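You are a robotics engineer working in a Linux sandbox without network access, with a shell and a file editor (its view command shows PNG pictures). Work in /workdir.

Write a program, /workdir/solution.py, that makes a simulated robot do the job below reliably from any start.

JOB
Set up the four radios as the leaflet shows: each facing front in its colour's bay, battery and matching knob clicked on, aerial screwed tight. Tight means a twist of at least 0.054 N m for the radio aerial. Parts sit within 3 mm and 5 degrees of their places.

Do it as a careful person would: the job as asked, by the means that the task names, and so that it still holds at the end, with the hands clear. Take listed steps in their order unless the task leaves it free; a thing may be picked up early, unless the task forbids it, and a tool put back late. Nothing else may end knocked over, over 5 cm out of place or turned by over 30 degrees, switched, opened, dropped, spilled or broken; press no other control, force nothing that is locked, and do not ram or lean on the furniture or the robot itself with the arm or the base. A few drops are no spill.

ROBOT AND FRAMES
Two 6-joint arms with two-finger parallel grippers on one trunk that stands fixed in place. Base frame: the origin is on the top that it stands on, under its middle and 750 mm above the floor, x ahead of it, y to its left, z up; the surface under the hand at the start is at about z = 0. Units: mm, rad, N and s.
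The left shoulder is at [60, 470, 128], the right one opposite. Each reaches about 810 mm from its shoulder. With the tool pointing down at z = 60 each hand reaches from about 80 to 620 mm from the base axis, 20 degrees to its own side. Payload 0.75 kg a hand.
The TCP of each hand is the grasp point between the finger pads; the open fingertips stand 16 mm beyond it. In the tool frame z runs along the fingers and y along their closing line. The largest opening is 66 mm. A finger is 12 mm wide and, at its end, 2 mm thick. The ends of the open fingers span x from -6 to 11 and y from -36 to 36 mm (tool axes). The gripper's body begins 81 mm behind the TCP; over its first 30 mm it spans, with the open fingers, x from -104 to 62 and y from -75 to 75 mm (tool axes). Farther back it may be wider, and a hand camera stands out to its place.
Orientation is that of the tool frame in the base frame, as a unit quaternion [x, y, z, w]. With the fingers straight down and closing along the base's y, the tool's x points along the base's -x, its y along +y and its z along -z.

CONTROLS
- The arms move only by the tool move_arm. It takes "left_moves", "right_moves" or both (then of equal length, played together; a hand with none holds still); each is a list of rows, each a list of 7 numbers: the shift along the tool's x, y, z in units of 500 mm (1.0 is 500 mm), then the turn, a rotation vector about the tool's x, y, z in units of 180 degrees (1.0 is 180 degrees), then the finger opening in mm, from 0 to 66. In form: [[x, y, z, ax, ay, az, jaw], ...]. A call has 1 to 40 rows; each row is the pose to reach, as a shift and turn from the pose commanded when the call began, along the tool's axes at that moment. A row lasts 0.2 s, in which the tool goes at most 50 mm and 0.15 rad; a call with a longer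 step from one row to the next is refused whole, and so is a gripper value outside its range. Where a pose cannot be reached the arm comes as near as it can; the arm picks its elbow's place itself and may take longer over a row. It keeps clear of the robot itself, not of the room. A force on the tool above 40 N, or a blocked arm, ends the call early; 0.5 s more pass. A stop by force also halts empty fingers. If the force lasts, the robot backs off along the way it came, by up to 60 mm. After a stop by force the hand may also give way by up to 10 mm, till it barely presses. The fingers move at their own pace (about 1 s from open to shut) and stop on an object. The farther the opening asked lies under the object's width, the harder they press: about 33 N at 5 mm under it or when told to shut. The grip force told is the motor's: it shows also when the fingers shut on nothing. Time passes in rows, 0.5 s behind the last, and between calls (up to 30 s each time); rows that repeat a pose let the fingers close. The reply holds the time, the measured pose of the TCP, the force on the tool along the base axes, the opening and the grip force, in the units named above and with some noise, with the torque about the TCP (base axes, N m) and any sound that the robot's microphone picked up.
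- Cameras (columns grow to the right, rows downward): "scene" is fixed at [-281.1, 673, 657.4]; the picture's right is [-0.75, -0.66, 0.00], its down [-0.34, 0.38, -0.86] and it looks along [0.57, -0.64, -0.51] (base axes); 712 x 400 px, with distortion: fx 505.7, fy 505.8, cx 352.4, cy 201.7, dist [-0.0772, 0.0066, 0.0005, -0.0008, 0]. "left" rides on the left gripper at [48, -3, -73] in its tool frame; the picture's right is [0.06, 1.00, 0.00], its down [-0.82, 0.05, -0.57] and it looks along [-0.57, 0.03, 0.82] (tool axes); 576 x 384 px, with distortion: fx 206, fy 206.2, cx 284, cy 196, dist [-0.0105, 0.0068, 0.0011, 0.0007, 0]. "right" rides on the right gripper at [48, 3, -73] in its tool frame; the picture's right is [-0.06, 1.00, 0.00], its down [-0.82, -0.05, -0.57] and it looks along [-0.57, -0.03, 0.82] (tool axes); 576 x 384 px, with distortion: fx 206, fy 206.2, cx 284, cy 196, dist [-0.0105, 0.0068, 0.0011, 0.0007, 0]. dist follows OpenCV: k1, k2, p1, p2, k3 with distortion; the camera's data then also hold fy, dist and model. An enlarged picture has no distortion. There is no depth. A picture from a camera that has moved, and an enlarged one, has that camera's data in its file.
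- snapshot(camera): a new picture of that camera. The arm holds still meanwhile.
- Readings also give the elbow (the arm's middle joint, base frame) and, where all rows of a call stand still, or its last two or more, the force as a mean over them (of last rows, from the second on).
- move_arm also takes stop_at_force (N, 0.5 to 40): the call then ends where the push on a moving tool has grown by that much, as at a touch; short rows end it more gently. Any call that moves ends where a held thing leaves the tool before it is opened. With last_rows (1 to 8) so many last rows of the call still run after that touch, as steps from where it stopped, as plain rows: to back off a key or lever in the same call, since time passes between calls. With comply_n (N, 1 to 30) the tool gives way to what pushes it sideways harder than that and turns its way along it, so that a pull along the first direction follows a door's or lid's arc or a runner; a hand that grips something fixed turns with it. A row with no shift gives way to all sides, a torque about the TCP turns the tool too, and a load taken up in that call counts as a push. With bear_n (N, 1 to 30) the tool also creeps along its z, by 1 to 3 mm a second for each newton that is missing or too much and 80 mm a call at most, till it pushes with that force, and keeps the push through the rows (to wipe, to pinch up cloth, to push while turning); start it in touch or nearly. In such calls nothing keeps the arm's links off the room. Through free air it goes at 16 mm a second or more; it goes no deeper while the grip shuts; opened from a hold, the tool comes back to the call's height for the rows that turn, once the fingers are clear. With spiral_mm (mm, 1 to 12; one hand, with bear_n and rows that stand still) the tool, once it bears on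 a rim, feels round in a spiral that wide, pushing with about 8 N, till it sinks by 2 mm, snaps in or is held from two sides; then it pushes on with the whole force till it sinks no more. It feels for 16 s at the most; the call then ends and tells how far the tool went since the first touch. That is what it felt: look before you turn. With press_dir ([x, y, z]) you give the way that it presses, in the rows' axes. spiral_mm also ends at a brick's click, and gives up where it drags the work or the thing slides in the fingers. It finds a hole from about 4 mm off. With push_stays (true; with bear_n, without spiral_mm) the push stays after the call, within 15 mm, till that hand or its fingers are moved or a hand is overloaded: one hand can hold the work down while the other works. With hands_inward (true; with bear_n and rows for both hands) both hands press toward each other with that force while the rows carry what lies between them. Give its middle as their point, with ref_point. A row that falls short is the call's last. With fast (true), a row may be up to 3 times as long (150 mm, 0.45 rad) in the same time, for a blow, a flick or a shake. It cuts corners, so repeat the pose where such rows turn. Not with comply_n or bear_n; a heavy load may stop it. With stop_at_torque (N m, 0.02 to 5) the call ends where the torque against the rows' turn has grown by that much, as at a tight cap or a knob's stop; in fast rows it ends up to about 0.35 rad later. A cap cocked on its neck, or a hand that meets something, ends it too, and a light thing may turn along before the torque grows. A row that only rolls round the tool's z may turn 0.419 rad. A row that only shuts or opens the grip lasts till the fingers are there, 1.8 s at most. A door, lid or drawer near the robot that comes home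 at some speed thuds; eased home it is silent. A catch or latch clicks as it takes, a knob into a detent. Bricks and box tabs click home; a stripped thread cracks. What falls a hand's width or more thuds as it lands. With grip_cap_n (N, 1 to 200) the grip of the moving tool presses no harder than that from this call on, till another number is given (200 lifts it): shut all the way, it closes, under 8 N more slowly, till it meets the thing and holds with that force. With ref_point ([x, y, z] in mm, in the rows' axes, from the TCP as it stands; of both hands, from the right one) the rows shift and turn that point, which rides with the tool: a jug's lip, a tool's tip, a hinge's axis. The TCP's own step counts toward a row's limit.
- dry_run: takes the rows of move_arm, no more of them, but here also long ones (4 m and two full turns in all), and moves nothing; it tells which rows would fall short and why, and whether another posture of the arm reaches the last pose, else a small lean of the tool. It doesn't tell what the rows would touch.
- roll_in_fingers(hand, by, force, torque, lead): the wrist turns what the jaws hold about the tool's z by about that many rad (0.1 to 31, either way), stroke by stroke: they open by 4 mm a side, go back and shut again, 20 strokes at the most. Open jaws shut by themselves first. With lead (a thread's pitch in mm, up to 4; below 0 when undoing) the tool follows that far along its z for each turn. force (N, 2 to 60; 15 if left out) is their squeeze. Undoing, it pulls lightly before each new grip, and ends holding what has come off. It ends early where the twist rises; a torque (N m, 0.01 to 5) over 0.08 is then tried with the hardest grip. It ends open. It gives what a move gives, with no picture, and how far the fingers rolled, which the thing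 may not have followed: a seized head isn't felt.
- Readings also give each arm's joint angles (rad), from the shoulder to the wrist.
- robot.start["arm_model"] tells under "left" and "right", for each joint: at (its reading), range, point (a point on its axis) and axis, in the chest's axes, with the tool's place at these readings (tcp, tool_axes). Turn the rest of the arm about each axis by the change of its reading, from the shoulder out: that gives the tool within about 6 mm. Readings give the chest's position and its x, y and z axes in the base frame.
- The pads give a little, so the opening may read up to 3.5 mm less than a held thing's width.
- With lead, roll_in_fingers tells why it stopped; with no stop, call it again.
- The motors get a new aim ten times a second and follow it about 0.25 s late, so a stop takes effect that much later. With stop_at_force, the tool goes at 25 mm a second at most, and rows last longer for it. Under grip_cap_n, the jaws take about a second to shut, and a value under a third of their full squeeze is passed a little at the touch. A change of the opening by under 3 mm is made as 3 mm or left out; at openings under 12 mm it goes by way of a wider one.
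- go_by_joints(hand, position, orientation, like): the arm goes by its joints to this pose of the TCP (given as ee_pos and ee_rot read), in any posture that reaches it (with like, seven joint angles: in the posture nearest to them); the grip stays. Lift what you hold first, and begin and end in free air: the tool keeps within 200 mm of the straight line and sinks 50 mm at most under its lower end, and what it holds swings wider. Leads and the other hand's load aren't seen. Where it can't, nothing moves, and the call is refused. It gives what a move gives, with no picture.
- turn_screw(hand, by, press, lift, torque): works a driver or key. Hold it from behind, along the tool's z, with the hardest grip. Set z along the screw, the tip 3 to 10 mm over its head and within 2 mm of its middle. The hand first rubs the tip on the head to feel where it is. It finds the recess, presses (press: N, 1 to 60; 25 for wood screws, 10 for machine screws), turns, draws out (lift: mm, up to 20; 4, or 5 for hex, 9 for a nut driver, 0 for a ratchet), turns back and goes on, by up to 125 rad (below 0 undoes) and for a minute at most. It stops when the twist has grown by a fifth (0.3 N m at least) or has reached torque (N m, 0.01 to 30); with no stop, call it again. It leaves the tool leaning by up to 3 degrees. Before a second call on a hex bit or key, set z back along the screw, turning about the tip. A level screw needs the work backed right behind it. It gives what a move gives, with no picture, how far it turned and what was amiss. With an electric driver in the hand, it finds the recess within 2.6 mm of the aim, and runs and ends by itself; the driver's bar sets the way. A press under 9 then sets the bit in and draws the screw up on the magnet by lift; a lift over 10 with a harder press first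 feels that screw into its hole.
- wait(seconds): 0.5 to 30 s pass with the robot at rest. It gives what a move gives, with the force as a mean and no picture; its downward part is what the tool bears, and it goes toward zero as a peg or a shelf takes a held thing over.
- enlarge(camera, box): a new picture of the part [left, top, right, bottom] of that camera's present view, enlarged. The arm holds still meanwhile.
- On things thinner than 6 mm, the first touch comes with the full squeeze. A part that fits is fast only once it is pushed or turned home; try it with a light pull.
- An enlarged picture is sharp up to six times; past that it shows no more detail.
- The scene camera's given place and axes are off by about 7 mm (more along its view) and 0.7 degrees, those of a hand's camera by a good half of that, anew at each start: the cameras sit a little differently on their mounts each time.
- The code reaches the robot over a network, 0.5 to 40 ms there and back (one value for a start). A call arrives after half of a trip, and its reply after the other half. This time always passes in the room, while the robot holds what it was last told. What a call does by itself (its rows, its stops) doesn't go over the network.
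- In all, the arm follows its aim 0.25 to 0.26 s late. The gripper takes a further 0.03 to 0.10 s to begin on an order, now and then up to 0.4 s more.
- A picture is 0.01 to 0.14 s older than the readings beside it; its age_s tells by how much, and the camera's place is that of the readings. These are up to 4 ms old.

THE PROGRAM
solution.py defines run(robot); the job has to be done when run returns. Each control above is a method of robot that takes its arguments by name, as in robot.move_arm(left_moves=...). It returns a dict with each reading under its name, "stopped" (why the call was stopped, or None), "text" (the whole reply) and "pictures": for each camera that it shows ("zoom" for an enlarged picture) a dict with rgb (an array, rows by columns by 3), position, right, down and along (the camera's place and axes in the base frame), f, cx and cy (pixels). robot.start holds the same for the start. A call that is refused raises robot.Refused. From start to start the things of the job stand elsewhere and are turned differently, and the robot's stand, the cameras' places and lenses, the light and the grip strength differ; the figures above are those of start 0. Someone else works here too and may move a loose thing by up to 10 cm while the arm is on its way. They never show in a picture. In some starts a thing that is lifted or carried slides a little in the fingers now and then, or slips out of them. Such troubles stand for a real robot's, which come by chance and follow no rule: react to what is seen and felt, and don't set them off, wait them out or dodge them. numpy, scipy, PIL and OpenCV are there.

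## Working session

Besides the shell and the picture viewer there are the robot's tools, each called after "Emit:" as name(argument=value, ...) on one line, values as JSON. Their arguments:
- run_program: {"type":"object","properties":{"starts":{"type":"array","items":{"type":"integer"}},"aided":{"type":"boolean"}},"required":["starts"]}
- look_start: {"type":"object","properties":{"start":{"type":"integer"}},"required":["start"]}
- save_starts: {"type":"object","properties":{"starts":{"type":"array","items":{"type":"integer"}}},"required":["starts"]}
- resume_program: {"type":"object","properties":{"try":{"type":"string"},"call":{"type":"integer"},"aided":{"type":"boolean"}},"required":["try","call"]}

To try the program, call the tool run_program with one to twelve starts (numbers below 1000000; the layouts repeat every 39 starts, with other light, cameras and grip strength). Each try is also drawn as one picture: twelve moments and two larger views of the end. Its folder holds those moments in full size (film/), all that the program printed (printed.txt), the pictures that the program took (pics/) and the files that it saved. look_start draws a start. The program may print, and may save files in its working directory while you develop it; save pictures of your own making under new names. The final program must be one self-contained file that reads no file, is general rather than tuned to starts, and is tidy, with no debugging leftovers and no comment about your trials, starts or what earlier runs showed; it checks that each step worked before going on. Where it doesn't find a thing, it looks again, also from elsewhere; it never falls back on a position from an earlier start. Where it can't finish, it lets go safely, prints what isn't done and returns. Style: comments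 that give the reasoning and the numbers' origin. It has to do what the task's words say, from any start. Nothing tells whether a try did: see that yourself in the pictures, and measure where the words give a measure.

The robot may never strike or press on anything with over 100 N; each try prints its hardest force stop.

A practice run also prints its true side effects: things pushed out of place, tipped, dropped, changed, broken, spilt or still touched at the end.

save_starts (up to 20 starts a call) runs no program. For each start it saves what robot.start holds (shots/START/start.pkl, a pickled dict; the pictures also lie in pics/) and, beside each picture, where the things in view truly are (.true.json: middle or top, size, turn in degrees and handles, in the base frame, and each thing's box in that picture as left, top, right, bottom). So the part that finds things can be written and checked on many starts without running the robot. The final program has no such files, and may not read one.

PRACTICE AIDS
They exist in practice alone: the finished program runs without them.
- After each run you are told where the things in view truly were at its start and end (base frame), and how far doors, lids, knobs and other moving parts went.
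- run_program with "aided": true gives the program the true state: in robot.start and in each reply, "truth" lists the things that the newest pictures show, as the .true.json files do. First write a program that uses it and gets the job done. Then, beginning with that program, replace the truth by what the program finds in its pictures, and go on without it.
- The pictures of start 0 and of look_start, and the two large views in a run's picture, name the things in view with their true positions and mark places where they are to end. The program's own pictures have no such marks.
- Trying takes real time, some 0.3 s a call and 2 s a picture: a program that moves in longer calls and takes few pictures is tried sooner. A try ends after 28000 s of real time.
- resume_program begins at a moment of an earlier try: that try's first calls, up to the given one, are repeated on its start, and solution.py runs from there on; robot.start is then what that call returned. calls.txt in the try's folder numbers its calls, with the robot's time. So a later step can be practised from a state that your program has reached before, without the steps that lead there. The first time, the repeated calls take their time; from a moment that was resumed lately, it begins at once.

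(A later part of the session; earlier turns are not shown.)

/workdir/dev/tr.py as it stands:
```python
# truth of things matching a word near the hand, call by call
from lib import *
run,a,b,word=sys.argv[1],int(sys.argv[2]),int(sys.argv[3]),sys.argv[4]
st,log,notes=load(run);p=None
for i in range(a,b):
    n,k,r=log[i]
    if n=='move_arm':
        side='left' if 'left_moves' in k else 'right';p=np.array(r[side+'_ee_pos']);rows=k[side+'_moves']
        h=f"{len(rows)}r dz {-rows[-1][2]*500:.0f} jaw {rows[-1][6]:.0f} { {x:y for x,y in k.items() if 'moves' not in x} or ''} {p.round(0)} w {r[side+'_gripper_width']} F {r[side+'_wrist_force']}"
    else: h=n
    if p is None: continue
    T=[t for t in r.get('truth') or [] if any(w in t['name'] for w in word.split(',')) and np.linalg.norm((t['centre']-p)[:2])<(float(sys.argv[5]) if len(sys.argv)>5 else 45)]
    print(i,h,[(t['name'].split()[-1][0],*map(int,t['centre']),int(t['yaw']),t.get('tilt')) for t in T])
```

```bash
cd /workdir; cat src/a_base.py src/b_arm.py
```

```text
"""Sets up four radios in their charger: radios, batteries, knobs, aerials, in the leaflet's order.

The arms' readings are off by degrees and the fits leave about a millimetre of room, so everything
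rests on the hand cameras: models of the parts are fitted to the edges in the pictures, first to
calibrate each arm, then from close by before every grasp and every insertion.
Units are mm, rad and N unless a name or comment says degrees. Poses are 4 x 4 matrices.
"""
import itertools
import math
import re

import cv2
import numpy as np
from scipy.optimize import least_squares, nnls
from scipy.spatial.transform import Rotation

DEG = math.pi / 180
X, Y, Z = np.eye(3)


class Trouble(Exception):
    """A step did not work; the text says which."""


class Lost(Trouble):
    """A part is not where it was thought to be."""

    def __init__(self, part):
        super().__init__(f'the {part} is not where it was')
        self.part = part


# ---------------------------------------------------------------- poses

def pose(rotation=None, position=(0, 0, 0)):
    T = np.eye(4)
    T[:3, 3] = position
    if rotation is not None:
        T[:3, :3] = rotation
    return T


def turn(vector):
    return cv2.Rodrigues(np.asarray(vector, float))[0]


def shift(x=0.0, y=0.0, z=0.0):
    return pose(None, (x, y, z))


def upright(x, y, z, yaw):
    return pose(turn(Z * yaw), (x, y, z))


def inverse(T):
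    return pose(T[:3, :3].T, -T[:3, :3].T @ T[:3, 3])


def apply(T, points):
    return np.asarray(points, float) @ T[:3, :3].T + T[:3, 3]


def from_twist(v):
    return pose(turn(v[3:]), v[:3])


def to_twist(T):
    return np.r_[T[:3, 3], Rotation.from_matrix(T[:3, :3]).as_rotvec()]


def yaw_of(T):
    return math.atan2(T[1, 0], T[0, 0])


def tilt_of(T):
    return math.acos(min(1.0, T[2, 2]))


def unit(v):
    return v / np.maximum(np.linalg.norm(v, axis=-1, keepdims=True), 1e-9)


def wrap(angle):
    return (angle + math.pi) % (2 * math.pi) - math.pi


def lattice(radius, step, first=X, second=Y):
    line = np.arange(-radius, radius + 0.01, step)
    return np.array([a * first + b * second for a in line for b in line])


def axes_pose(axes, position):
    """Pose from three rounded axes, made orthonormal again."""
    u, _, v = np.linalg.svd(np.transpose(axes))
    return pose(u @ v, position)


def camera_pose(picture):
    return axes_pose([picture['right'], picture['down'], picture['along']], picture['position'])


def hand_down(position, yaw):
    """Tool pose with the fingers straight down and the camera on the side that yaw points to."""
    return pose(turn(Z * yaw) @ np.diag([1.0, -1.0, -1.0]), position)


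# ---------------------------------------------------------------- one arm

JOINTS = [0, 1, 3, 4, 5, 6]     # the third of the seven readings is no joint
WRIST = 200.0                   # from the wrist's centre to the TCP (arm model)
STRETCH = 600.0                 # shoulder to wrist: 606 when straight, less a margin
ELBOW_CRANK = 0.197             # the elbow's reading when the arm is straight (arm model)
BENDS = (25 * DEG, 118 * DEG)   # of the wrist: straight it is singular, and its stop is at 126 degrees
ROLL_LIMIT = 164 * DEG          # the robot allows the last joint 170 degrees each way
FINGERTIP = 16.0
PAD_X = 2.6                     # the middle of the pads lies this far along the tool's x
# Friction holds a joint until its command leads by about this much. These are three quarters of
# the measured leads, so that making up for them errs on the short side.
PLAY = np.array([0.17, 0.80, 0.50, 0.18, 0.28, 0.20]) * DEG
STIFFNESS = np.array([120, 120, 120, 50, 55, 13]) * 1000.0      # N mm/rad, measured by pushing on the table


class Chain:
    """The nominal kinematics given in robot.start."""

    def __init__(self, start, side):
        model, chest = start['arm_model'][side], np.array(start['chest position'])
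        # The left arm is the right one's mirror image; its joints are counted the other way to treat both alike.
        self.sense = np.array([-1, 1, 1, -1, 1, -1]) if side == 'left' else np.ones(6)
        self.at = self.angles(model['at'])
        self.points = np.array(model['point'])[JOINTS] + chest
        self.axes = unit(np.array(model['axis'])[JOINTS]) * self.sense[:, None]
        self.tool = axes_pose(model['tool_axes'], model['tcp'] + chest)
        self.shoulder = self.points[1]

    def angles(self, readings):
        return np.array(readings)[JOINTS] * self.sense

    def forward(self, q):
        """The tool's pose, and each joint's axis and a point on it."""
        T, axes, points = np.eye(4), [], []
        for axis, point, angle in zip(self.axes, self.points, q - self.at):
            axes.append(T[:3, :3] @ axis)
            points.append(apply(T, point))
            R = turn(axis * angle)
            T = T @ pose(R, point - R @ point)
        return T @ self.tool, np.array(axes), np.array(points)

    def solve(self, goal, q):
        """Joint angles for a pose, by Newton's method from q."""
        for _ in range(40):
            T, axes, points = self.forward(q)
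            spin = to_twist(goal @ inverse(T))[3:]
            error = np.r_[goal[:3, 3] - T[:3, 3], WRIST * spin]
            if np.abs(error).max() < 2e-3:
                break
            J = np.r_[np.cross(axes, T[:3, 3] - points).T, WRIST * axes.T]
            step = np.linalg.solve(J.T @ J + np.eye(6), J.T @ error)
            q = q + step / max(1.0, np.abs(step).max() / 0.4)
        return q

    def overhang(self, q):
        """How far the hand hangs out from the shoulder and elbow (m): their load goes with it."""
        T, axes, points = self.forward(q)
        return np.array([axes[j] @ np.cross(T[:3, 3] - points[j], -Z) if j in (1, 2) else 0.0
                         for j in range(6)]) / 1000


class Arm:
    """Moves one hand to true poses, given a calibration of its readings."""

    # The calibration: joint offsets, shift and turn of the arm's foot, shift and turn of the camera
    # on its mount, sag of shoulder and elbow per metre of overhang. SPREAD is what to expect of each.
    SPREAD = np.r_[[2.5 * DEG] * 6, [6.0] * 3, [0.7 * DEG] * 3, [4.0] * 3, [0.5 * DEG] * 3, [1.5 * DEG] * 2]

    def __init__(self, robot, side):
        self.robot, self.side = robot, side
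        self.sign = 1 if side == 'left' else -1
        self.chain = Chain(robot.start, side)
        self.cal = np.zeros(len(self.SPREAD))
        self.clicked = False
        self.take_readings(robot.start)
        self.mount = inverse(self.read) @ camera_pose(robot.start['pictures'][side])
        self.jaw = 66.0
        self.held = None
        self.white = None           # the table's colour in this camera
        self.mount_misfit = None    # how well a pose of the camera explains the fingers' edges
        self.forget_command()

    def take_readings(self, reply):
        side = self.side
        self.read = pose(Rotation.from_quat(reply[side + '_ee_rot']).as_matrix(), reply[side + '_ee_pos'])
        # The pose is read more finely than the joints, so their angles are worked out from it.
        self.q = self.chain.solve(self.read, self.chain.angles(reply[side + '_joint angles']))
        self.force = np.array(reply[side + '_wrist_force'])
        self.width = reply[side + '_gripper_width']
        self.reply = reply
        self.clicked |= 'snap' in reply['text'] or 'click' in reply['text']

    def forget_command(self):
        """Rows count from the commanded pose, which is never told; after a stop it is near the tool."""
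        self.aim, self.aim_q, self.play = self.read.copy(), self.q.copy(), np.zeros(6)

    def offsets(self, q, cal):
        return cal[:6] + np.r_[0, cal[18:20], 0, 0, 0] * self.chain.overhang(q)

    def foot(self, cal):
        return shift(*self.chain.shoulder) @ from_twist(cal[6:12]) @ shift(*-self.chain.shoulder)

    def tool_at(self, q, cal=None):
        cal = self.cal if cal is None else cal
        return self.foot(cal) @ self.chain.forward(q + self.offsets(q, cal))[0]

    def eye(self, cal=None):
        """The camera's true pose in the tool frame."""
        return self.mount @ from_twist((self.cal if cal is None else cal)[12:18])

    @property
    def tool(self):
        return self.tool_at(self.q)

    def joints_for(self, goal, near=None):
        """Readings at which the tool is truly at goal: near given ones, else elbow up, wrist unwound."""
        if near is None:
            out = goal[:3, 3] - WRIST * goal[:3, 2] - self.chain.shoulder
            bearing = math.atan2(out[1], out[0])
            bend = math.acos(min(np.linalg.norm(out) / 606, 0.995))
            shoulder = math.acos(unit(out)[2]) - bend - ELBOW_CRANK
            elbow = 2 * bend + ELBOW_CRANK
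            seed = np.array([bearing, shoulder, elbow, 0.0, math.pi - shoulder - elbow,
                             wrap(bearing - yaw_of(goal) + math.pi)])
        else:
            seed = near + self.offsets(near, self.cal)
        true = self.chain.solve(inverse(self.foot(self.cal)) @ goal, seed)
        q = true - self.offsets(true - self.offsets(true, self.cal), self.cal)
        if near is None:
            q[5] = wrap(q[5])
        return q

    def stretch(self, goal):
        return np.linalg.norm(apply(goal, -WRIST * Z) - apply(self.foot(self.cal), self.chain.shoulder))

    def bend(self, goal):
        """About the angle between forearm and fingers. Upper arm and forearm are of nearly one length."""
        out = apply(goal, -WRIST * Z) - apply(self.foot(self.cal), self.chain.shoulder)
        forearm = turn(unit(np.cross(Z, out)) * math.acos(min(np.linalg.norm(out) / 606, 1))) @ unit(out)
        return math.acos(np.clip(forearm @ goal[:3, 2], -1, 1))

    def reaches(self, goal):
        """Can the hand take this pose, however it is tilted, with every joint well within its range?"""
        if not (130 < self.stretch(goal) < STRETCH and BENDS[0] < self.bend(goal) < BENDS[1]):
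            return False
        q = self.joints_for(goal)
        return abs(q[3]) < 100 * DEG and q[4] > 0 and abs(q[5]) < ROLL_LIMIT

    def roll_at(self, goal):
        """About what the last joint reads at a pose with the fingers down."""
        out = goal[:3, 3] - apply(self.foot(self.cal), self.chain.shoulder)
        return wrap(math.atan2(out[1], out[0]) - yaw_of(goal) + math.pi - self.cal[5])

    def tip(self):
        """The end of the fingers or the foot of what they hold, in the tool frame."""
        if self.held is None:
            return FINGERTIP * Z
        return self.held.in_hand[:3, 3]

    def leaned(self, goal):
        """The pose itself, or, if that is beyond the arm, leaned outward about its tip just enough."""
        tip = apply(goal, self.tip())
        axis = unit(np.cross(tip - self.chain.shoulder, Z))
        step = shift(*tip) @ pose(turn(axis * 0.25 * DEG)) @ shift(*-tip)
        for _ in range(200):
            if self.stretch(goal) <= STRETCH and self.bend(goal) <= BENDS[1]:
                break
            goal = step @ goal
        return goal

    def rows(self, aims, jaw):
        twists = [to_twist(inverse(self.aim) @ T) for T in aims]
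        return {self.side + '_moves': [[float(v) for v in (*t[:3] / 500, *t[3:] / math.pi, jaw)] for t in twists]}

    def may_go(self, goal, opening):
        """Asks the robot whether it would let the hand come down to goal and stray 6 mm from there."""
        ends = [self.joints_for(shift(*d) @ goal) for d in (70 * Z, 35 * Z, 6 * X, 6 * Y, -6 * X, -6 * Y, -4 * Z)]
        way = list(np.linspace(self.q, ends[0], 7)[1:-1])
        text = self.robot.dry_run(**self.rows([self.chain.forward(q)[0] for q in way + ends], opening))['text']
        return all(int(row) <= len(way) for row in re.findall(r'\d+', text.split('(')[0]))

    def send(self, aims, **options):
        """Plays commanded poses as rows. False if the robot ended the call early."""
        for first in range(0, len(aims), 40):
            part = aims[first:first + 40]
            self.take_readings(self.robot.move_arm(**self.rows(part, self.jaw), **options))
            if self.reply['stopped'] or 'out of reach' in self.reply['text']:
                self.forget_command()
                return False
            self.aim = part[-1]
            self.aim_q = self.chain.solve(self.aim, self.q)
        return True

    def command(self, path):
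        """Plays a list of commanded joint angles, in rows of 48 mm and 0.145 rad at most."""
        aims, last = [], self.aim
        for q in path:
            aim = self.chain.forward(q)[0]
            step = to_twist(inverse(last) @ aim)
            count = math.ceil(max(np.linalg.norm(step[:3]) / 48, np.linalg.norm(step[3:]) / 0.145, 0.5))
            aims += [last @ from_twist(step * (k + 1) / count) for k in range(count)]
            last = aim
        return self.send(aims)

    def follow(self, path, least=0.05 * DEG):
        """Leads the joints through a list of readings. A joint that turns back is first taken across
        its play, or the joints would set off one after the other and the tool would swerve."""
        lead = self.aim_q - self.q - self.play * PLAY
        wanted, commands = self.q.copy(), []
        for q in path:
            moves = np.abs(q - wanted) > least
            self.play = np.where(moves, np.sign(q - wanted), self.play)
            wanted = np.where(moves, q, wanted)
            commands.append(wanted + lead + self.play * PLAY)
        return self.command(commands)

    def move(self, goal, pace=35.0):
        """Straight to a true pose, at pace mm a row, easing in and out."""
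        goal, here = self.leaned(goal), self.tool
        end = self.joints_for(goal)
        end[5] = np.clip(end[5], -ROLL_LIMIT - 3 * DEG, ROLL_LIMIT + 3 * DEG)
        way = goal[:3, 3] - here[:3, 3]
        angle = max(abs(end[5] - self.q[5]), np.linalg.norm(to_twist(inverse(here) @ goal)[3:]))
        count = math.ceil(1.3 * max(np.linalg.norm(way) / pace, angle / 0.13, 0.5))
        path, q = [], self.q
        for s in np.arange(1, count) / count:
            s -= 0.5 * math.sin(2 * math.pi * s) / (2 * math.pi)
            T = self.tool_at(self.q + s * (end - self.q))
            q = self.joints_for(self.leaned(pose(T[:3, :3], here[:3, 3] + s * way)), q)
            path.append(q)
        return self.follow(path + [end])

    def miss(self, goal):
        """What the tip lacks of its place at the tool pose goal: shift and turn along the base axes."""
        here = self.tool
        return np.r_[apply(goal, self.tip()) - apply(here, self.tip()), to_twist(goal @ inverse(here))[3:]]

    def nudge(self, goal):
        """One small step toward goal. A joint goes on in its last direction exactly but turns back
        only roughly, so turning back has to earn its cost."""
        within = np.array([0.45, 0.45, 2.0, 0.6 * DEG, 0.6 * DEG, 0.6 * DEG])    # errors that count alike
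        _, axes, points = self.chain.forward(self.q)
        J = np.r_[np.cross(axes, apply(self.read, self.tip()) - points).T, axes.T] / within[:, None]
        error, best = self.miss(goal) / within, None
        for back in itertools.product((False, True), repeat=6):
            signs = np.where(self.play < 0, -1, 1) * np.where(back, -1, 1)
            sizes, rest = nnls(np.r_[J * signs, np.eye(6) / DEG * 0.5], np.r_[error, np.zeros(6)])
            cost = rest ** 2 + np.dot(back, [1, 1, 3, 1, 3, 0.5])
            if best is None or cost < best[0]:
                best = cost, sizes * signs
        return self.follow([self.q + best[1]], least=0.01 * DEG)

    def glide(self, goal, touch=math.inf):
        """Sinks to goal in steps of 3 mm, steering on the way: joints that keep moving hold a line far
        better than joints that are corrected from rest. Ends early once the tool bears touch N more."""
        height, free = -self.miss(goal)[2], self.force[2]
        for above in np.linspace(height, 0, max(1, round(height / 3)) + 1)[1:]:
            if not self.nudge(self.leaned(shift(z=above) @ goal)) or self.force[2] - free > touch:
                break

    def land(self, goal):
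        """Sinks to goal, or up to 10 mm beyond, until the hand stands still and bears on something. The
        last step is taken back, so that little push is left when the fingers open or shut."""
        free = self.force[2]
        for above in np.arange(-self.miss(goal)[2] - 2.5, -10, -2.5):
            height, aim = self.tool[2, 3], self.aim_q
            self.nudge(self.leaned(shift(z=above) @ goal))
            # Friction alone can look like a light touch, so one counts only near the goal.
            if height - self.tool[2, 3] < 1.0 and self.force[2] - free > (2.5 if above < 4 else 7):
                self.command([aim])
                break

    def leads(self, force):
        """By how much the joints' commands have to lead for the tip to push straight down with that force.
        A command that only lay deeper would make the soft joints push outward too."""
        _, axes, points = self.chain.forward(self.q)
        return np.cross(axes, apply(self.read, self.tip()) - points) @ -Z * force / STIFFNESS

    def ease(self):
        """Takes back a push that is left in the command, or the hand would drop when it lets go."""
        if self.force[2] > 4:
            self.command([self.aim_q - self.leads(self.force[2] - 2)])

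    def push(self, goal, force):
        """Pushes down toward goal, harder by steps, until something clicks or bears force N."""
        lead, load, height = self.aim_q - self.q - self.play * PLAY, 0.0, math.inf
        for _ in range(30):
            done = self.clicked     # the click comes a millimetre or two before the end
            before, height = height, -self.miss(goal)[2]
            load += 3.0 if before - height < 1 else 0.0
            q = self.joints_for(self.leaned(shift(z=height - 2) @ goal), self.q)
            if not self.command([q + lead + self.leads(load)]):
                return
            if done or self.force[2] > force or load > 1.5 * force:
                break
        self.play[:] = 0
        self.command([self.q + lead])

    def press(self, force, seconds=2.4, **options):
        """Creeps along the tool's z until it pushes with that force."""
        self.send([self.aim] * round(seconds / 0.2), bear_n=force, **options)
        self.forget_command()

    def roll(self, angle, step=0.4, **options):
        """Turns the last joint alone, by step a row, so that the hand keeps its place. Gives how far it got."""
        before, count = self.q[5], math.ceil(abs(angle) / step)
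        self.play[5] = np.sign(angle)
        self.send([self.aim @ pose(turn(Z * angle * (k + 1) / count)) for k in range(count)], **options)
        return self.q[5] - before

    def grip(self, opening):
        self.jaw = float(opening)
        self.send([self.aim] * 2)
```

```bash
cd /workdir; cat dev/hook.py dev/build.sh dev/x13.py; cat dev/events.py
```

```text
# ---- DEV HOOK
import sys, pickle as _pk, traceback as _tb
np.set_printoptions(suppress=True,linewidth=200,precision=1)
_LOG=open('log.txt','w')
def L(*a): _LOG.write(f'[{len(REC.log)}] '+' '.join(str(x) for x in a)+'\n');_LOG.flush()
class _Rec:
    def __init__(s,robot): s._r=robot;s.start=robot.start;s.Refused=robot.Refused;s.log=[]
    def __getattr__(s,n):
        f=getattr(s._r,n)
        def g(**k):
            STATES[len(s.log)]=_state()
            r=f(**k);s.log.append((n,k,r))
            odd=[l for l in r.get('text','').split('\n') if n not in('snapshot','enlarge','dry_run') and not l.startswith(('left_','right_','chest','time_s','left joints','right joints','stops so'))]
            if odd: L('  !!',n,odd)
            return r
        return g
SEEN={};NOTES=[];STATES={};JOB=None
def _state():
    if JOB is None: return None
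    P=JOB.parts;ix=lambda p:P.index(p) if p in P else None
    return _pk.dumps(dict(arms=[{k:(ix(v) if k=='held' else v) for k,v in a.__dict__.items() if k not in('robot','chain','reply','mount_misfit')} for a in JOB.arms],
      parts=[{k:(ix(v) if k=='home' else v) for k,v in p.__dict__.items() if k not in('shape','tried')} for p in P],active=None if JOB.active is None else JOB.arms.index(JOB.active)))
_SH=lambda n:globals()[n.upper()]
def restore(robot,run_name,call):
    global REC,JOB
    st,states=_pk.load(open(f'/workdir/runs/{run_name}/states.pkl','rb'));S=_pk.loads(states[call])
    REC=_Rec(robot);REC.start=st;REC.log=[('none',{},{})]*call;JOB=Job(REC);JOB.working=1
    JOB.parts=[Part(p['name'],_SH(p['name'])) for p in S['parts']]
    for p,d in zip(JOB.parts,S['parts']):
        p.__dict__.update(d);p.home=None if d['home'] is None else JOB.parts[d['home']]
    JOB.charger=JOB.parts[0];JOB.fixtures+=[Part('holders',SOCKETS,T=b.T) for b in JOB.parts if b.name=='board']
    for p in JOB.parts: p.is_done=p.is_done or (p.home is not None and 'is_done' not in S['parts'][0])
    for a,d in zip(JOB.arms,S['arms']):
        a.__dict__.update(d);a.held=None if d['held'] is None else JOB.parts[d['held']]
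    JOB.active=None if S['active'] is None else JOB.arms[S['active']]
    return JOB
def part_named(n): return [p for p in JOB.parts if str(p)==n][0]
def _save():
    _pk.dump((REC.start,REC.log,NOTES),open('rec.pkl','wb'));_pk.dump((REC.start,STATES),open('states.pkl','wb'))
def _tw(T): v=to_twist(T);return np.r_[v[:3],v[3:]/DEG]
def _wrap(cls,name,after):
    f=getattr(cls,name)
    def g(s,*a,**k):
        r=f(s,*a,**k);after(s,r,*a,**k);return r
    setattr(cls,name,g)
def _v(s,r,arm,pic): s.idx=len(REC.log)-1
_wrap(View,'__init__',_v)
def _s(s,r,view,part,guess,doubt,others=(),*a,**k):
    if hasattr(JOB,'working') and not sys._getframe(2).f_code.co_name=='<genexpr>':
        NOTES.append(dict(idx=view.idx,side=view.arm.side,cal=view.arm.cal.copy(),white=view.arm.white,q=view.q,width=view.width,name=part.name,colour=part.colour,buried=part.buried,T=s.T,guess=guess,doubt=doubt,support=s.support,held=part.in_hand is not None,
          others=[(o.name,o.colour,o.T.copy(),None if o.in_hand is None else o.in_hand.copy()) for o in others if o is not part]))
        L('    sight',len(NOTES)-1,part,'held' if part.in_hand is not None else '',f'sup {s.support:.2f} n {s.count}','d',_tw(inverse(view.tool@part.in_hand if part.in_hand is not None else part.T)@s.T) if part.T is not None else '')
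_wrap(Sighting,'__init__',_s)
_wrap(Arm,'glide',lambda s,r,goal,*a,**k:L('    glide',s.miss(goal)[:3],s.miss(goal)[3:]/DEG,s.force))
_wrap(Arm,'press',lambda s,r,d,*a,**k:L('     press',d,k,'tip',apply(s.tool,s.tip()),'F',s.force,'w',s.width,'t',s.reply['time_s']))
_wrap(Arm,'roll',lambda s,r,a,*b,**k:L('     roll',round(a,2),'->',round(r,2),'F',s.force,'Tq',s.reply[s.side+'_wrist_torque'][2],'w',s.width,'g',s.reply[s.side+'_grasp_force']) if a>0 else 0)
_push=Arm.push
def _p(s,g,*b):
    i=len(REC.log);_push(s,g,*b);F=np.array([r[s.side+'_wrist_force'] for _,_,r in REC.log[i:]])
    L('     push',s.miss(g)[:3],s.miss(g)[3:]/DEG,'steps',len(F),'Fmax %.0f lat %.0f'%(F[:,2].max(),np.hypot(F[:,0],F[:,1]).max()),'F',s.force,s.clicked)
Arm.push=_p
_wrap(Job,'pick',lambda s,r,arm,part,*a:L('  picked',r,arm.side,part,'w',arm.width,None if part.in_hand is None else part.in_hand[:3,3]))
_wrap(Job,'survey_board',lambda s,r,arm,*a:L('survey',arm.side,arm.cal[:6]/DEG,arm.cal[6:9],arm.cal[9:12]/DEG,arm.cal[12:15],[(str(p),p.T[:2,3],round(yaw_of(p.T)/DEG)) for p in s.parts]))
def _co(s,r,arm,part,carrier):
    if part.in_hand is not None: L('   rel',_tw(inverse(s.seat_of(part,carrier))@arm.tool@part.in_hand)[:5])
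_wrap(Job,'check_carrier',_co)
_wrap(Job,'centre_on',lambda s,r,arm,part:L('     centred',apply(inverse(arm.tool),apply(part.T,20*Z))))
_wrap(Job,'find',lambda s,r,part:L('  FOUND AGAIN',part,part.middle,'tilt %.0f yaw %.0f'%(tilt_of(part.T)/DEG,yaw_of(part.T)/DEG),'buried',part.buried))
_wrap(Job,'plan_turn',lambda s,r,part:L('  TURN',part,r[0].arm.side,'merit %.1f'%r[0].merit,'open',r[0].opening,'pick z',(part.T@r[0].grasp)[:3,2]*10,'x up %.2f'%(part.T@r[0].grasp)[2,0],'goal',r[1][:3,3],'tilt %.0f'%(tilt_of(r[1])/DEG),'z',(r[1]@r[0].grasp)[:3,2]*10))
_id=identify
def identify(*a):
    JOB.__dict__.pop('working',0);r=_id(*a);JOB.working=1;L('  IDENT',len(a[0]),'views merit %.2f'%r[0],*(() if r[1] is None else (apply(r[1],a[1].shape.middle),'tilt %.0f'%(tilt_of(r[1])/DEG))));return r
_ti=Trouble.__init__
def _tinit(s,*a): Exception.__init__(s,*a);L('  MISHAP',a[0],sys._getframe(1).f_code.co_name,sys._getframe(2).f_code.co_name)
Trouble.__init__=_tinit
_wrap(Arm,'land',lambda s,r,goal:L('     landed',s.miss(goal)[:3],s.miss(goal)[3:]/DEG,'F',s.force))
_wrap(Arm,'may_go',lambda s,r,goal,o:0 if r else L('     not allowed',goal[:3,3],goal[:3,2]*10))
_inst=Job.install
def _install(s,part,carrier,*a):
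    s.working=1;L('install',part,carrier);_inst(s,part,carrier,*a);L('  done',part,_tw(inverse(s.seat_of(part,carrier))@part.T))
Job.install=_install
def run(robot):
    global REC,JOB
    REC=_Rec(robot);JOB=Job(REC)
    try: JOB.run()
    except Exception: L(_tb.format_exc());print(_tb.format_exc().strip().split('\n')[-1])
    finally: _save()
def experiment(run_name,call):
    def deco(f):
        def run(robot):
            job=restore(robot,run_name,call)
            try: f(job,job.active)
            except Exception: L(_tb.format_exc());print(_tb.format_exc().strip().split('\n')[-1])
            finally: _save()
        globals()['run']=run
    return deco
#!/bin/bash
cd /workdir; cat src/*.py "$@" > solution.py; python -m py_compile solution.py && wc -l solution.py
_pick=Job.pick;_DROPPED=set();_RNG=None
def _pk2(s,arm,part,grasp):
    global _RNG
    if _RNG is None: _RNG=np.random.default_rng(int(abs(s.charger.T[0,3])*10))
    r=_pick(s,arm,part,grasp)
    if r and id(part) not in _DROPPED:
        _DROPPED.add(id(part))
        if _RNG.random()<dict(radio=.2,knob=.2,battery=.4,aerial=.4)[part.name]:
            a=_RNG.uniform(0,6.28);tilt=dict(radio=14,knob=25).get(part.name,1)
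            s.move(arm,shift(*_RNG.normal(size=2)*2,_RNG.uniform(0,45))@arm.tool@pose(turn(tilt*DEG*np.array([math.cos(a),math.sin(a),0]))))
            L('DROP',part);arm.grip(66);raise s.dropped(arm)
    return r
Job.pick=_pk2
import pickle,sys,glob,re,numpy as np
np.set_printoptions(suppress=True,precision=0)
def events(d):
    st,log,notes=pickle.load(open(d+'/rec.pkl','rb'));_,states=pickle.load(open(d+'/states.pkl','rb'))
    known={};out=[];rel=None;pos={s:np.array(st[s+'_ee_pos']) for s in('left','right')};recent=None
    for i,(n,k,r) in enumerate(log):
        if not states.get(i): continue
        S=pickle.loads(states[i]);H=[(a['side'],S['parts'][a['held']]) for a in S['arms'] if a['held'] is not None]
        for s in pos:
            if s+'_ee_pos' in r: pos[s]=np.array(r[s+'_ee_pos'])
        if H: recent=(i,H[0])
        for t in r.get('truth') or []:
            nm=t['name'];c=np.array(t['centre']);w=nm.split()
            if not any(x in nm for x in('crew radio','knob','charger','battery','aerial')) or 'leaflet' in nm: continue
            mine=recent and i-recent[0]<(40 if w[-1]=='aerial' else 3) and w[-1]==recent[1][1]['name'] and w[0]==(recent[1][1]['colour'] or 'radio') and np.linalg.norm((c-pos[recent[1][0]])[:2])<32
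            K=known.setdefault(nm,[])
            if mine:
                if n=='move_arm' and H:
                    dz=pos[H[0][0]][2]-c[2]
                    if rel is not None and abs(dz-rel)>4.5: out.append((i+1,f'SLID {nm} {dz-rel:.0f} at {c} tilt {t.get("tilt")}'))
                    rel=dz
                if not any(np.abs(c-o).max()<=1 for o in K): K.append(c)
                continue
            full=4 if nm in('radio battery','radio aerial') else 2 if 'board' in nm else 1
            if any(np.abs(c-o).max()<=3.5 for o in K): continue
            if len(K)>=full and i>2: out.append((i+1,f'MOVED {nm} {min(K,key=lambda o:np.linalg.norm(c-o))} -> {c} yaw {t.get("yaw")} tilt {t.get("tilt")}'))
            K.append(c)
        if not H: rel=None
    txt=open(d+'/log.txt').read()
    for l in txt.split('\n'):
        if re.search(r'!!|FOUND|MISHAP|TURN|IDENT|DROP|picked False|Trouble:|Error|Lost:|NOTE',l) and not re.search(r"heard: snap.\]$|torque grew|since the first touch|raise |r=f",l):
            m=re.match(r'\[(\d+)\]\s*(.*)',l);out.append((int(m[1]),re.sub(' +',' ',m[2])[:170]) if m else (9999,l[:150]))
    print('==',d.split('/')[-1],'done',txt.count('  done'),'spirals',txt.count('spiral_mm'),'pushes',txt.count(' push '),'calls',len(log))
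    for i,e in sorted(out)[:int(sys.argv[2]) if len(sys.argv)>2 else 12]: print('  ',i,e)
for d in sorted(glob.glob(f'/workdir/runs/{sys.argv[1]}*')): events(d)
```

```bash
cd /workdir; grep -n "TURN\|not allowed\|MISHAP\|FOUND\|DROP\|install" runs/034_start1/log.txt | cut -c1-190 | sed -n 1,200p | awk 'NR>0' | grep -n -A40 "install yellow knob" | head -70
```

```text
21:280:[657] install yellow knob yellow radio
22-285:[671] DROP yellow knob
23-286:[672]   MISHAP the yellow knob is not where it was __init__ dropped
24-288:[694]   FOUND AGAIN yellow knob [209.8 186.3  19.3] tilt 88 yaw 22 buried 0.0
25-289:[699]      not allowed [114.4 -75.2  17. ] [-4.3 -1.8 -8.9]
26-290:[700]      not allowed [114.6 -75.5  17. ] [-2.8 -3.7 -8.9]
27-291:[705]      not allowed [114.4 -90.2  17. ] [-4.3 -1.8 -8.9]
28-292:[706]      not allowed [114.6 -90.5  17. ] [-2.8 -3.7 -8.9]
29-293:[708]      not allowed [120.4 -83.   19.5] [-3.9 -5.1 -7.7]
30-294:[710]   TURN yellow knob right merit 14.8 open 30.5 pick z [-1.9  4.6 -8.7] x up -0.50 goal [109.8 -96.7   7.9] tilt 90 z [ 2.8  3.7 -8.9]
31-300:[750]      not allowed [120.8 -82.4  19.5] [-3.9 -5.1 -7.7]
32-301:[755]      not allowed [110.5 -95.7  16.2] [ 3.9  5.1 -7.7]
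33-302:[756]      not allowed [111.5 -94.4  17.8] [ 3.1  4.  -8.7]
34-303:[757]      not allowed [112.6 -92.9  19.2] [ 2.1  2.7 -9.4]
35-304:[761]      not allowed [109.3 -97.4  19.2] [ 2.1  2.7 -9.4]
36-305:[764]      not allowed [120.4 -83.   19.5] [-3.9 -5.1 -7.7]
37-306:[766]   TURN yellow knob right merit 14.6 open 30.5 pick z [-2.1 -2.7 -9.4] x up 0.34 goal [109.8 -96.7   7.9] tilt 90 z [-2.1 -2.7 -9.4]
38-312:[813]      not allowed [109.5 -96.5  16.2] [ 3.9  5.1 -7.7]
39-313:[814]      not allowed [110.5 -95.3  17.8] [ 3.1  4.  -8.7]
40-314:[815]      not allowed [111.7 -93.8  19.2] [ 2.1  2.7 -9.4]
41-315:[819]      not allowed [109.3 -97.4  19.2] [ 2.1  2.7 -9.4]
42-316:[822]      not allowed [120.4 -83.   19.5] [-3.9 -5.1 -7.7]
43-317:[824]   TURN yellow knob right merit 14.6 open 30.5 pick z [-2.1 -2.7 -9.4] x up 0.34 goal [109.8 -96.7   7.9] tilt 90 z [-2.1 -2.7 -9.4]
44-323:[868]      not allowed [110.  -94.9  16.2] [ 3.9  5.1 -7.7]
45-324:[869]      not allowed [111.  -93.7  17.8] [ 3.1  4.  -8.7]
46-325:[870]      not allowed [112.2 -92.2  19.2] [ 2.1  2.7 -9.4]
47-326:[874]      not allowed [109.3 -97.4  19.2] [ 2.1  2.7 -9.4]
48-327:[877]      not allowed [120.4 -83.   19.5] [-3.9 -5.1 -7.7]
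49-328:[879]   TURN yellow knob right merit 14.6 open 30.5 pick z [-2.1 -2.7 -9.4] x up 0.34 goal [109.8 -96.7   7.9] tilt 90 z [-2.1 -2.7 -9.4]
50-334:[925]      not allowed [110.8 -97.   16.2] [ 3.9  5.1 -7.7]
51-335:[926]      not allowed [111.8 -95.8  17.8] [ 3.1  4.  -8.7]
52-336:[927]      not allowed [112.9 -94.3  19.2] [ 2.1  2.7 -9.4]
53-337:[931]      not allowed [109.3 -97.4  19.2] [ 2.1  2.7 -9.4]
54-338:[934]      not allowed [120.4 -83.   19.5] [-3.9 -5.1 -7.7]
55-339:[936]   TURN yellow knob right merit 14.6 open 30.5 pick z [-2.1 -2.7 -9.4] x up 0.34 goal [109.8 -96.7   7.9] tilt 90 z [-2.1 -2.7 -9.4]
56-345:[982]      not allowed [110.2 -95.2  16.2] [ 3.9  5.1 -7.7]
57-346:[983]      not allowed [111.2 -93.9  17.8] [ 3.1  4.  -8.7]
58-347:[984]      not allowed [112.3 -92.4  19.2] [ 2.1  2.7 -9.4]
59-348:[988]      not allowed [109.3 -97.4  19.2] [ 2.1  2.7 -9.4]
60-349:[991]      not allowed [120.4 -83.   19.5] [-3.9 -5.1 -7.7]
61-350:[993]   TURN yellow knob right merit 14.6 open 30.5 pick z [-2.1 -2.7 -9.4] x up 0.34 goal [109.8 -96.7   7.9] tilt 90 z [-2.1 -2.7 -9.4]
```

```bash
cd /workdir; cat src/c_shapes.py | sed -n 1,184p; cat dev/ic.py dev/ly4.py
```

```text
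# ---------------------------------------------------------------- the parts' shapes

class Shape:
    """A part in its own frame (origin under its middle, front toward -y): solids, which hide things
    and must not be hit, and short pieces of edge, which are looked for in pictures."""

    def __init__(self, tint=None, is_round=False, spacing=2.5):
        self.tint, self.is_round, self.spacing = tint, is_round, spacing
        self.boxes, self.rods = [], []
        self.edges = np.zeros((0, 14))      # centre, direction, the two faces' normals, rounding, side
        self.hulls = []                     # each solid's corners
        self.telltale = None

    def add_edge(self, centres, direction, normal1, normal2, rounding, side=0):
        count = len(centres)
        columns = [np.broadcast_to(v, (count, 3)) for v in (centres, direction, normal1, normal2)]
        columns += [np.broadcast_to(v, count) for v in (rounding, side)]
        self.edges = np.r_[self.edges, np.column_stack(columns)]

    def steps(self, start, end):
        return np.linspace(start, end, max(3, int(np.linalg.norm(np.subtract(end, start)) / self.spacing)))

    def box(self, low, high, rounding, open_end=0):
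        """open_end -1 or 1: the bottom or top runs into another solid and shows no edge."""
        low, high = np.array(low, float), np.array(high, float)
        self.boxes.append((low, high, rounding))
        self.hulls.append(np.array(list(itertools.product(*zip(low, high)))))
        middle, half = (low + high) / 2, (high - low) / 2 - rounding
        for a, b, c in ((X, Y, Z), (Y, Z, X), (Z, X, Y)):
            for n1, n2 in itertools.product((b, -b), (c, -c)):
                if open_end == 0 or (n1 + n2)[2] != open_end:
                    corner, along = middle + (n1 + n2) * half, a * (half - 1)
                    self.add_edge(self.steps(corner - along, corner + along), a, n1, n2, rounding)
        return self

    def rod(self, x, y, heights, radii, rounding, rims):
        """An upright, slightly tapered cylinder; rims tells which of bottom (-1) and top (1) show."""
        self.rods.append((np.array([x, y]), heights, radii, rounding))
        self.hulls.append(np.array([(x, y, z) + turn(Z * angle * DEG) @ X * radius
                                    for z, radius in zip(heights, radii) for angle in range(0, 360, 45)]))
        angles = np.linspace(0, 2 * math.pi, int(5 * max(radii)), endpoint=False)
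        out = np.c_[np.cos(angles), np.sin(angles), 0 * angles]
        for end, z, radius in zip((-1, 1), heights, radii):
            if end in rims:
                self.add_edge((x, y, z - end * rounding) + out * (radius - rounding), np.cross(Z, out),
                              out, end * Z, rounding)
        axis = self.steps((x, y, heights[0] + rounding + 0.5), (x, y, heights[1] - rounding - 0.5))
        for side in (-1, 1):
            self.add_edge(axis, Z, 0 * Z, 0 * Z, np.interp(axis[:, 2], heights, radii), side)
        return self

    def mark(self, left, right, front, back, z):
        """A rectangle on a top face: a label, or the rim of a hole."""
        corners = np.array([(left, front, z), (right, front, z), (right, back, z), (left, back, z)], float)
        for a, b in zip(corners, np.roll(corners, -1, 0)):
            along = unit(b - a)
            self.add_edge(self.steps(a + along, b - along), along, Z, Z, 0.0)
        return self

    def dark_patch(self, middle, first, second):
        """A patch with something dark in it, which tells that face from the opposite one."""
        self.telltale = middle + lattice(1, 0.1, first, second), unit(np.cross(first, second))
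        return self

    def outline(self, eye):
        """The edges as seen from eye: points, directions, outward normals, and which are silhouette.
        A rounded edge shows where the line of sight grazes it, or along its middle between two lit faces."""
        centre, along, n1, n2 = (self.edges[:, k:k + 3] for k in (0, 3, 6, 9))
        radius, side = self.edges[:, 12], self.edges[:, 13]
        sight = eye - centre
        sight -= along * np.sum(sight * along, 1)[:, None]
        lit1, lit2 = np.sum(sight * n1, 1) > radius, np.sum(sight * n2, 1) > radius
        aside = np.cross(along, unit(sight))
        aside *= np.where(side != 0, side, np.sign(np.sum(aside * (n1 + n2), 1)))[:, None]
        near = np.minimum(radius / np.maximum(np.linalg.norm(sight, axis=1), 1e-6), 1)[:, None]
        silhouette = ~(lit1 & lit2)
        out = np.where(silhouette[:, None], near * unit(sight) + np.sqrt(1 - near ** 2) * aside, unit(n1 + n2))
        seen = lit1 | lit2 | ((side != 0) & (near[:, 0] < 0.8))
        return (centre + radius[:, None] * out)[seen], along[seen], out[seen], silhouette[seen]

    def hides(self, points, eye, margin=0.0):
        """Which lines from points to eye pass through the solids, grown by margin."""
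        way = eye - points
        way = np.where(np.abs(way) < 1e-9, 1e-9, way)
        first, hidden = 0.3 / np.linalg.norm(way, axis=1), np.zeros(len(points), bool)
        for low, high, rounding in self.boxes:
            inset = 0.6 + 0.3 * rounding - margin
            a, b = (low + inset - points) / way, (high - inset - points) / way
            hidden |= np.maximum(np.minimum(a, b).max(1), first) < np.minimum(np.maximum(a, b).min(1), 1)
        for centre, heights, radii, rounding in self.rods:
            inset = 0.6 + 0.3 * rounding - margin
            off, flat = points[:, :2] - centre, np.sum(way[:, :2] ** 2, 1)
            middle = -np.sum(off * way[:, :2], 1) / flat
            half = np.sqrt(np.maximum(middle ** 2 - (np.sum(off ** 2, 1) - (min(radii) - inset) ** 2) / flat, 0))
            a, b = ((z - points[:, 2]) / way[:, 2] for z in (heights[0] + inset, heights[1] - inset))
            enter = np.maximum.reduce([middle - half, np.minimum(a, b), first])
            hidden |= enter < np.minimum(np.minimum(middle + half, np.maximum(a, b)), 1)
        return hidden

    def distance(self, points):
        """From each point to the nearest solid."""
        gaps = [np.maximum(low - points, points - high) for low, high, _ in self.boxes]
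        gaps += [np.c_[np.linalg.norm(points[:, :2] - centre, axis=1) - max(radii),
                       np.maximum(heights[0] - points[:, 2], points[:, 2] - heights[1])]
                 for centre, heights, radii, _ in self.rods]
        return np.min([np.linalg.norm(np.maximum(g, 0), axis=1) + np.minimum(g.max(1), 0) for g in gaps], 0)

    @property
    def height(self):
        return max(hull[:, 2].max() for hull in self.hulls)

    @property
    def middle(self):
        return self.height / 2 * Z

    def resting(self, R):
        """The pose, turned by R, with its middle over the origin and its lowest corner at height 0."""
        T = pose(R, -R @ self.middle)
        return shift(z=-apply(T, np.concatenate(self.hulls))[:, 2].min()) @ T


# All sizes were measured by fitting these shapes to enlarged pictures of the parts.
COLOURS = ('red', 'yellow', 'green', 'blue')    # the labels, from left to right as on the leaflet
BAY_X = (-117.0, -39.0, 39.0, 117.0)
BAY_Y, BAY_FLOOR, CHARGER_TOP, LABEL_Y = 14.0, 12.0, 34.0, -31.0
BOARD_TOP = 9.0
TOWER_TOP, TOWER_Y, SLEEVE_TOP = 98.0, -9.0, 42.0
STUD, SHAFT = (-12.8, TOWER_Y), (13.2, TOWER_Y)     # for the aerial and the knob
STUD_TOP, SHAFT_TOP = 104.5, 106.5

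CHARGER = Shape(spacing=4.0).box((-160, -50, 0), (160, 50, CHARGER_TOP), 0.0, open_end=-1)
for x_bay in BAY_X:
    CHARGER.mark(x_bay - 26, x_bay + 26, LABEL_Y - 11, LABEL_Y + 11, CHARGER_TOP + 0.2)

RADIO = (Shape().box((-28, -20, 0), (28, 20, SLEEVE_TOP), 0.7)
         .box((-24, -19.8, SLEEVE_TOP - 4), (24, 1.7, TOWER_TOP), 2.0, open_end=-1)
         .rod(*STUD, (TOWER_TOP, STUD_TOP), (3, 3), 0.6, rims=(1,))
         .rod(*SHAFT, (TOWER_TOP, SHAFT_TOP), (3, 3), 0.6, rims=(1,)))
BATTERY = (Shape('grey').box((-26, -8.5, 35.5), (26, 8.5, 92), 1.8)
           .box((-24, -8.5, 0), (24, 5, 38.5), 1.0, open_end=1)
           .dark_patch((0, 8.5, 66), 13 * Z, 17 * X))       # the lettering on its back
KNOB = (Shape(is_round=True, spacing=1.5).rod(0, 0, (0, 17), (8.5, 8.0), 0.8, rims=(-1, 1))
        .dark_patch((0, 0, 0), 4.5 * Y, 4.5 * X))           # the hole for the shaft
AERIAL = (Shape('black', is_round=True, spacing=1.5).rod(0, 0, (0, 30), (7, 7), 0.5, rims=(-1,))
          .rod(0, 0, (36, 62), (5.4, 4.8), 1.9, rims=(1,)))
BOARD = Shape().box((-120, -110, 0), (120, 110, BOARD_TOP), 1.5)
# On a board, each battery's holder lies so from an aerial's ring; the battery's contacts face the rings.
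RING_X, RING_Y, HOLDER_HEIGHT = (-89.0, 31.0), -72.0, 13.5
HOLDERS = (('aerial', AERIAL, (0.0, 0.0)), ('battery', BATTERY, (29.0, 74.0)))
SOCKETS = Shape()
for x_ring in RING_X:
    SOCKETS.rod(x_ring, RING_Y, (0, BOARD_TOP + HOLDER_HEIGHT), (12, 12), 0.0, rims=())
    SOCKETS.box((x_ring, RING_Y + 61, 0), (x_ring + 58, RING_Y + 84, BOARD_TOP + HOLDER_HEIGHT), 0.0)
# What the hands have to keep away from besides: the feet of the arms and of the mast, the mast, which
# leans back by 19 degrees, and the leaflet, which leans away by 30 from where the work area ends.
TABLE = np.array([(-50, -490), (435, 490)])
MAST = Shape(spacing=100).rod(0, 0, (0, 600), (25, 25), 0.0, rims=())
FEET = Shape().rod(0, 0, (0, 105), (50, 50), 0.0, rims=())
for y_foot in (-470, 470):
    FEET.rod(60, y_foot, (0, 12), (104, 104), 0.0, rims=()).rod(60, y_foot, (0, 160), (68, 68), 0.0, rims=())
LEAFLET = Shape(spacing=100).box((0, -500, 0), (100, 500, 280), 0.0)


class Part:
    """A thing in the room. While it is held, in_hand is its pose in the tool frame."""

    def __init__(self, name, shape, colour=None, T=None):
        self.name, self.shape, self.colour, self.T = name, shape, colour, T
        self.tint = colour or shape.tint
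        self.in_hand = None
        self.buried = 0.0       # so much of its foot is hidden in a holder
        self.home = None        # once it is fitted: the part that carries it
        self.turned = 0.0       # an aerial's way down its thread
        self.tried = []         # arms and tool attitudes with which it could not be taken where it lies
        self.is_done = False

    @property
    def middle(self):
        return apply(self.T, self.shape.middle)

    def __str__(self):
        return f'{self.colour} {self.name}' if self.colour else self.name

# close-view cases (true and false) from runs with IDENT lines
from lib import *
import re
def job_at(st,states,call):
    S=pickle.loads(states[call]);job=Job(FakeRobot(st))
    job.parts=[Part(p['name'],SH[p['name']]) for p in S['parts']]
    for p,dd in zip(job.parts,S['parts']):
        p.__dict__.update(dd);p.home=None if dd['home'] is None else job.parts[dd['home']]
    job.charger=job.parts[0];job.fixtures+=[Part('holders',SOCKETS,T=b.T) for b in job.parts if b.name=='board']
    for a,dd in zip(job.arms,S['arms']): a.__dict__.update(dd);a.held=None if dd['held'] is None else job.parts[dd['held']]
    return job
def view_at(job,log,i):
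    n,k,r=log[i];a=job.arms[k['camera']=='left']
    j=max(j for j in range(i) if log[j][0]=='move_arm' and k['camera']+'_moves' in log[j][1]);a.take_readings(log[j][2])
    return View(a,list(r['pictures'].values())[0])
def icases(pat):
    for d in sorted(glob.glob(f'/workdir/runs/{pat}*')):
        run=os.path.basename(d);st,log,_=load(run);states=pickle.load(open(d+'/states.pkl','rb'))[1];lost=None
        for line in open(d+'/log.txt'):
            m=re.match(r'\[(\d+)\] +MISHAP the (.*) is not where',line)
            if m:
                c=int(m.group(1))-1;job=job_at(st,states,c)
                j=max(j for j in range(c+1) if log[j][0]=='move_arm');side='left' if 'left_moves' in log[j][1] else 'right'
                lost=min((i for i,p in enumerate(job.parts) if str(p)==m.group(2)),key=lambda i:(job.parts[i].in_hand is None)*np.linalg.norm(job.parts[i].T[:2,3]-log[j][2][side+'_ee_pos'][:2]))
            m=re.match(r'\[(\d+)\] +IDENT (\d) views merit (\S+)',line)
            if m:
                c=int(m.group(1));job=job_at(st,states,c-1);idx=[i for i in range(c) if log[i][0]=='enlarge'][-int(m.group(2)):]
                V=[view_at(job,log,i) for i in idx];part=job.parts[lost]
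                if len(V)<2: continue
                A=np.zeros((3,3));b=np.zeros(3)
                for v in V:
                    r=unit(v.T[:3,:3]@np.r_[(v.size/2-v.centre)/v.focal,1]);P=np.eye(3)-np.outer(r,r);A+=P;b+=P@v.T[:3,3]
                mid=np.linalg.solve(A,b);truth=None
                for t in log[idx[0]][2]['truth']+log[idx[-1]][2]['truth']:
                    if part.name in t['name'].split()[-1] and (part.colour or '') in t['name'] and np.linalg.norm(t['centre']-mid)<45:
                        if not any(np.linalg.norm(o.middle-t['centre'])<22 for o in job.parts if o is not part and o.name==part.name): truth=t
                yield f'{run}.{c}',job,part,V,mid,truth,float(m.group(3))
def all_cases():
    import lc
    for name,job,part,far,near,t in lc.cases():
        if len(near)>1:
            job.fixtures+=[Part('holders',SOCKETS,T=b.T) for b in job.parts if b.name=='board' and len(job.fixtures)<4]
            rng=np.random.default_rng(len(name)+int(abs(t['centre'][0])));yield name,job,part,near,np.array(t['centre'])+rng.uniform(-1,1,3)*(6 if part.shape.is_round else 16),t,0
    yield from icases('031')
    for p in os.environ.get('MORE','').split(): yield from icases(p)
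if __name__=='__main__':
    for name,job,part,V,mid,t,m in all_cases(): print(name,part,len(V),mid.round(),t and (np.round(t['centre']),t['tilt']),m)
from lc import *
import time
for k,(name,job,part,far,near,t) in enumerate(cases()):
    if k%2!=int(sys.argv[1]) or not near: continue
    job.parts=[p for p in job.parts if p.T[2,3]>-100];job.fixtures+=[Part('holders',SOCKETS,T=b.T) for b in job.parts if b.name=='board']
    m,T=identify(near,part,shift(*np.array(t['centre'])-part.shape.middle),job.parts)
    job.take_as(part,T)
    if tilt_of(part.T)<LEANS: print(name,part.name,'stands',part.T[:3,3],part.buried);continue
    t0=time.time();out=[]
    try:
      for _ in range(3):
        h,G=job.plan_turn(part)
        out.append('%s m%.0f o%.0f pick z%s x%.1f -> %s tilt %.0f z%s'%(h.arm.side[0],h.merit,h.opening,(part.T@h.grasp)[:3,2].round(1),(part.T@h.grasp)[2,0],G[:2,3].round(),tilt_of(G)/DEG,(G@h.grasp)[:3,2].round(1)))
        part.T=G
        if tilt_of(G)<LEANS: break
    except Trouble as e: out.append(str(e))
    print(name,part.name,'%.2f'%m,t['centre'],t['tilt'],' || '.join(out),'%.0fs'%(time.time()-t0),flush=True)
```

```bash
cd /workdir; grep -n "^\[10[3-9][0-9]\]" runs/034_start6/log.txt | cut -c1-200 | head -30; cat dev/pv.py; cat dev/show.py; cd dev; python tr.py 034_start6 1040 1047 knob 80
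```

```text
339:[1030]     sight 136 yellow radio  sup 0.94 n 103 d [-0.7  0.2  0.  -0.2 -0.1  0.3]
340:[1030]    rel [ 1.3 -0.5 14.8  0.6 -0.3]
341:[1036]   !! move_arm ['heard: snap']
342:[1038]      push [-0.8  1.3 -0.1] [ 0.3  0.3 -0.2] steps 8 Fmax 20 lat 7 F [-0.4 -0.6 15.8] True
343:[1042]   done battery [0. 0. 0. 0. 0. 0.]
344:[1042] install red knob red radio
345:[1046]     sight 137 red knob  sup 0.35 n 66 d [ -5.3 -11.7  -0.   -0.   -0.    0. ]
346:[1046]   MISHAP the red knob is not where it was __init__ pick
347:[1084]      not allowed [  74.3 -346.7  265.1] [  0.   0. -10.]
348:[1085]      not allowed [  74.3 -353.6  265.1] [  0.   0. -10.]
349:[1086]      not allowed [  77.1 -340.3  265.1] [  0.   0. -10.]
350:[1087]      not allowed [ 135.6 -346.7  261.1] [-2.6  0.  -9.7]
351:[1088]      not allowed [ 130.  -327.7  261.1] [-2.3 -1.1 -9.7]
352:[1089]      not allowed [ 132.8 -366.3  261.1] [-2.3  1.1 -9.7]
353:[1099]      not allowed [  74.3 -113.7  265.1] [  0.   0. -10.]
from lib import *
run=sys.argv[1];st,log,notes=load(run);ims=[];lab=[]
for i in range(int(sys.argv[2]),int(sys.argv[3])):
    n,k,r=log[i]
    if n in sys.argv[4].split(','):
        ims.append(list(r['pictures'].values())[0]['rgb']);lab.append(str(i))
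        if len(sys.argv)>5: print(i,[(t['name'][:12],*map(round,t['centre']),round(t['yaw']),t.get('tilt')) for t in r.get('truth') or [] if any(w in t['name'] for w in sys.argv[5].split(','))])
montage(ims[:9],'pics/a.png',labels=lab,scale=0.8 if len(ims)>4 else 1)
from lib import *
st,log,notes=load(sys.argv[1]);ims=[]
for i in sys.argv[2:]:
    v,p,O=revive(st,log,notes[int(i)]);ims.append(overlay(v,[(p,p.T)],O))
montage(ims,'pics/a.png',labels=sys.argv[2:],scale=0.85 if len(ims)>3 else 1)
1040 5r dz 44 jaw 65  [217.  77. 155.] w 65.0 F [0.4, 0.3, -1.6] []
1041 2r dz -0 jaw 66  [217.  77. 156.] w 65.0 F [0.4, 1.3, -2.0] []
1042 24r dz 141 jaw 66  [267. 435. 291.] w 65.0 F [-1.2, 0.7, -2.6] []
1043 9r dz -132 jaw 66  [ 394. -308.  158.] w 65.0 F [-3.1, -1.0, -0.8] []
1044 7r dz -99 jaw 66  [ 396. -310.   62.] w 65.0 F [0.7, 0.6, 1.4] []
1045 enlarge []
1046 2r dz -0 jaw 66  [ 396. -310.   62.] w 65.0 F [0.5, 0.2, 0.6] []
```

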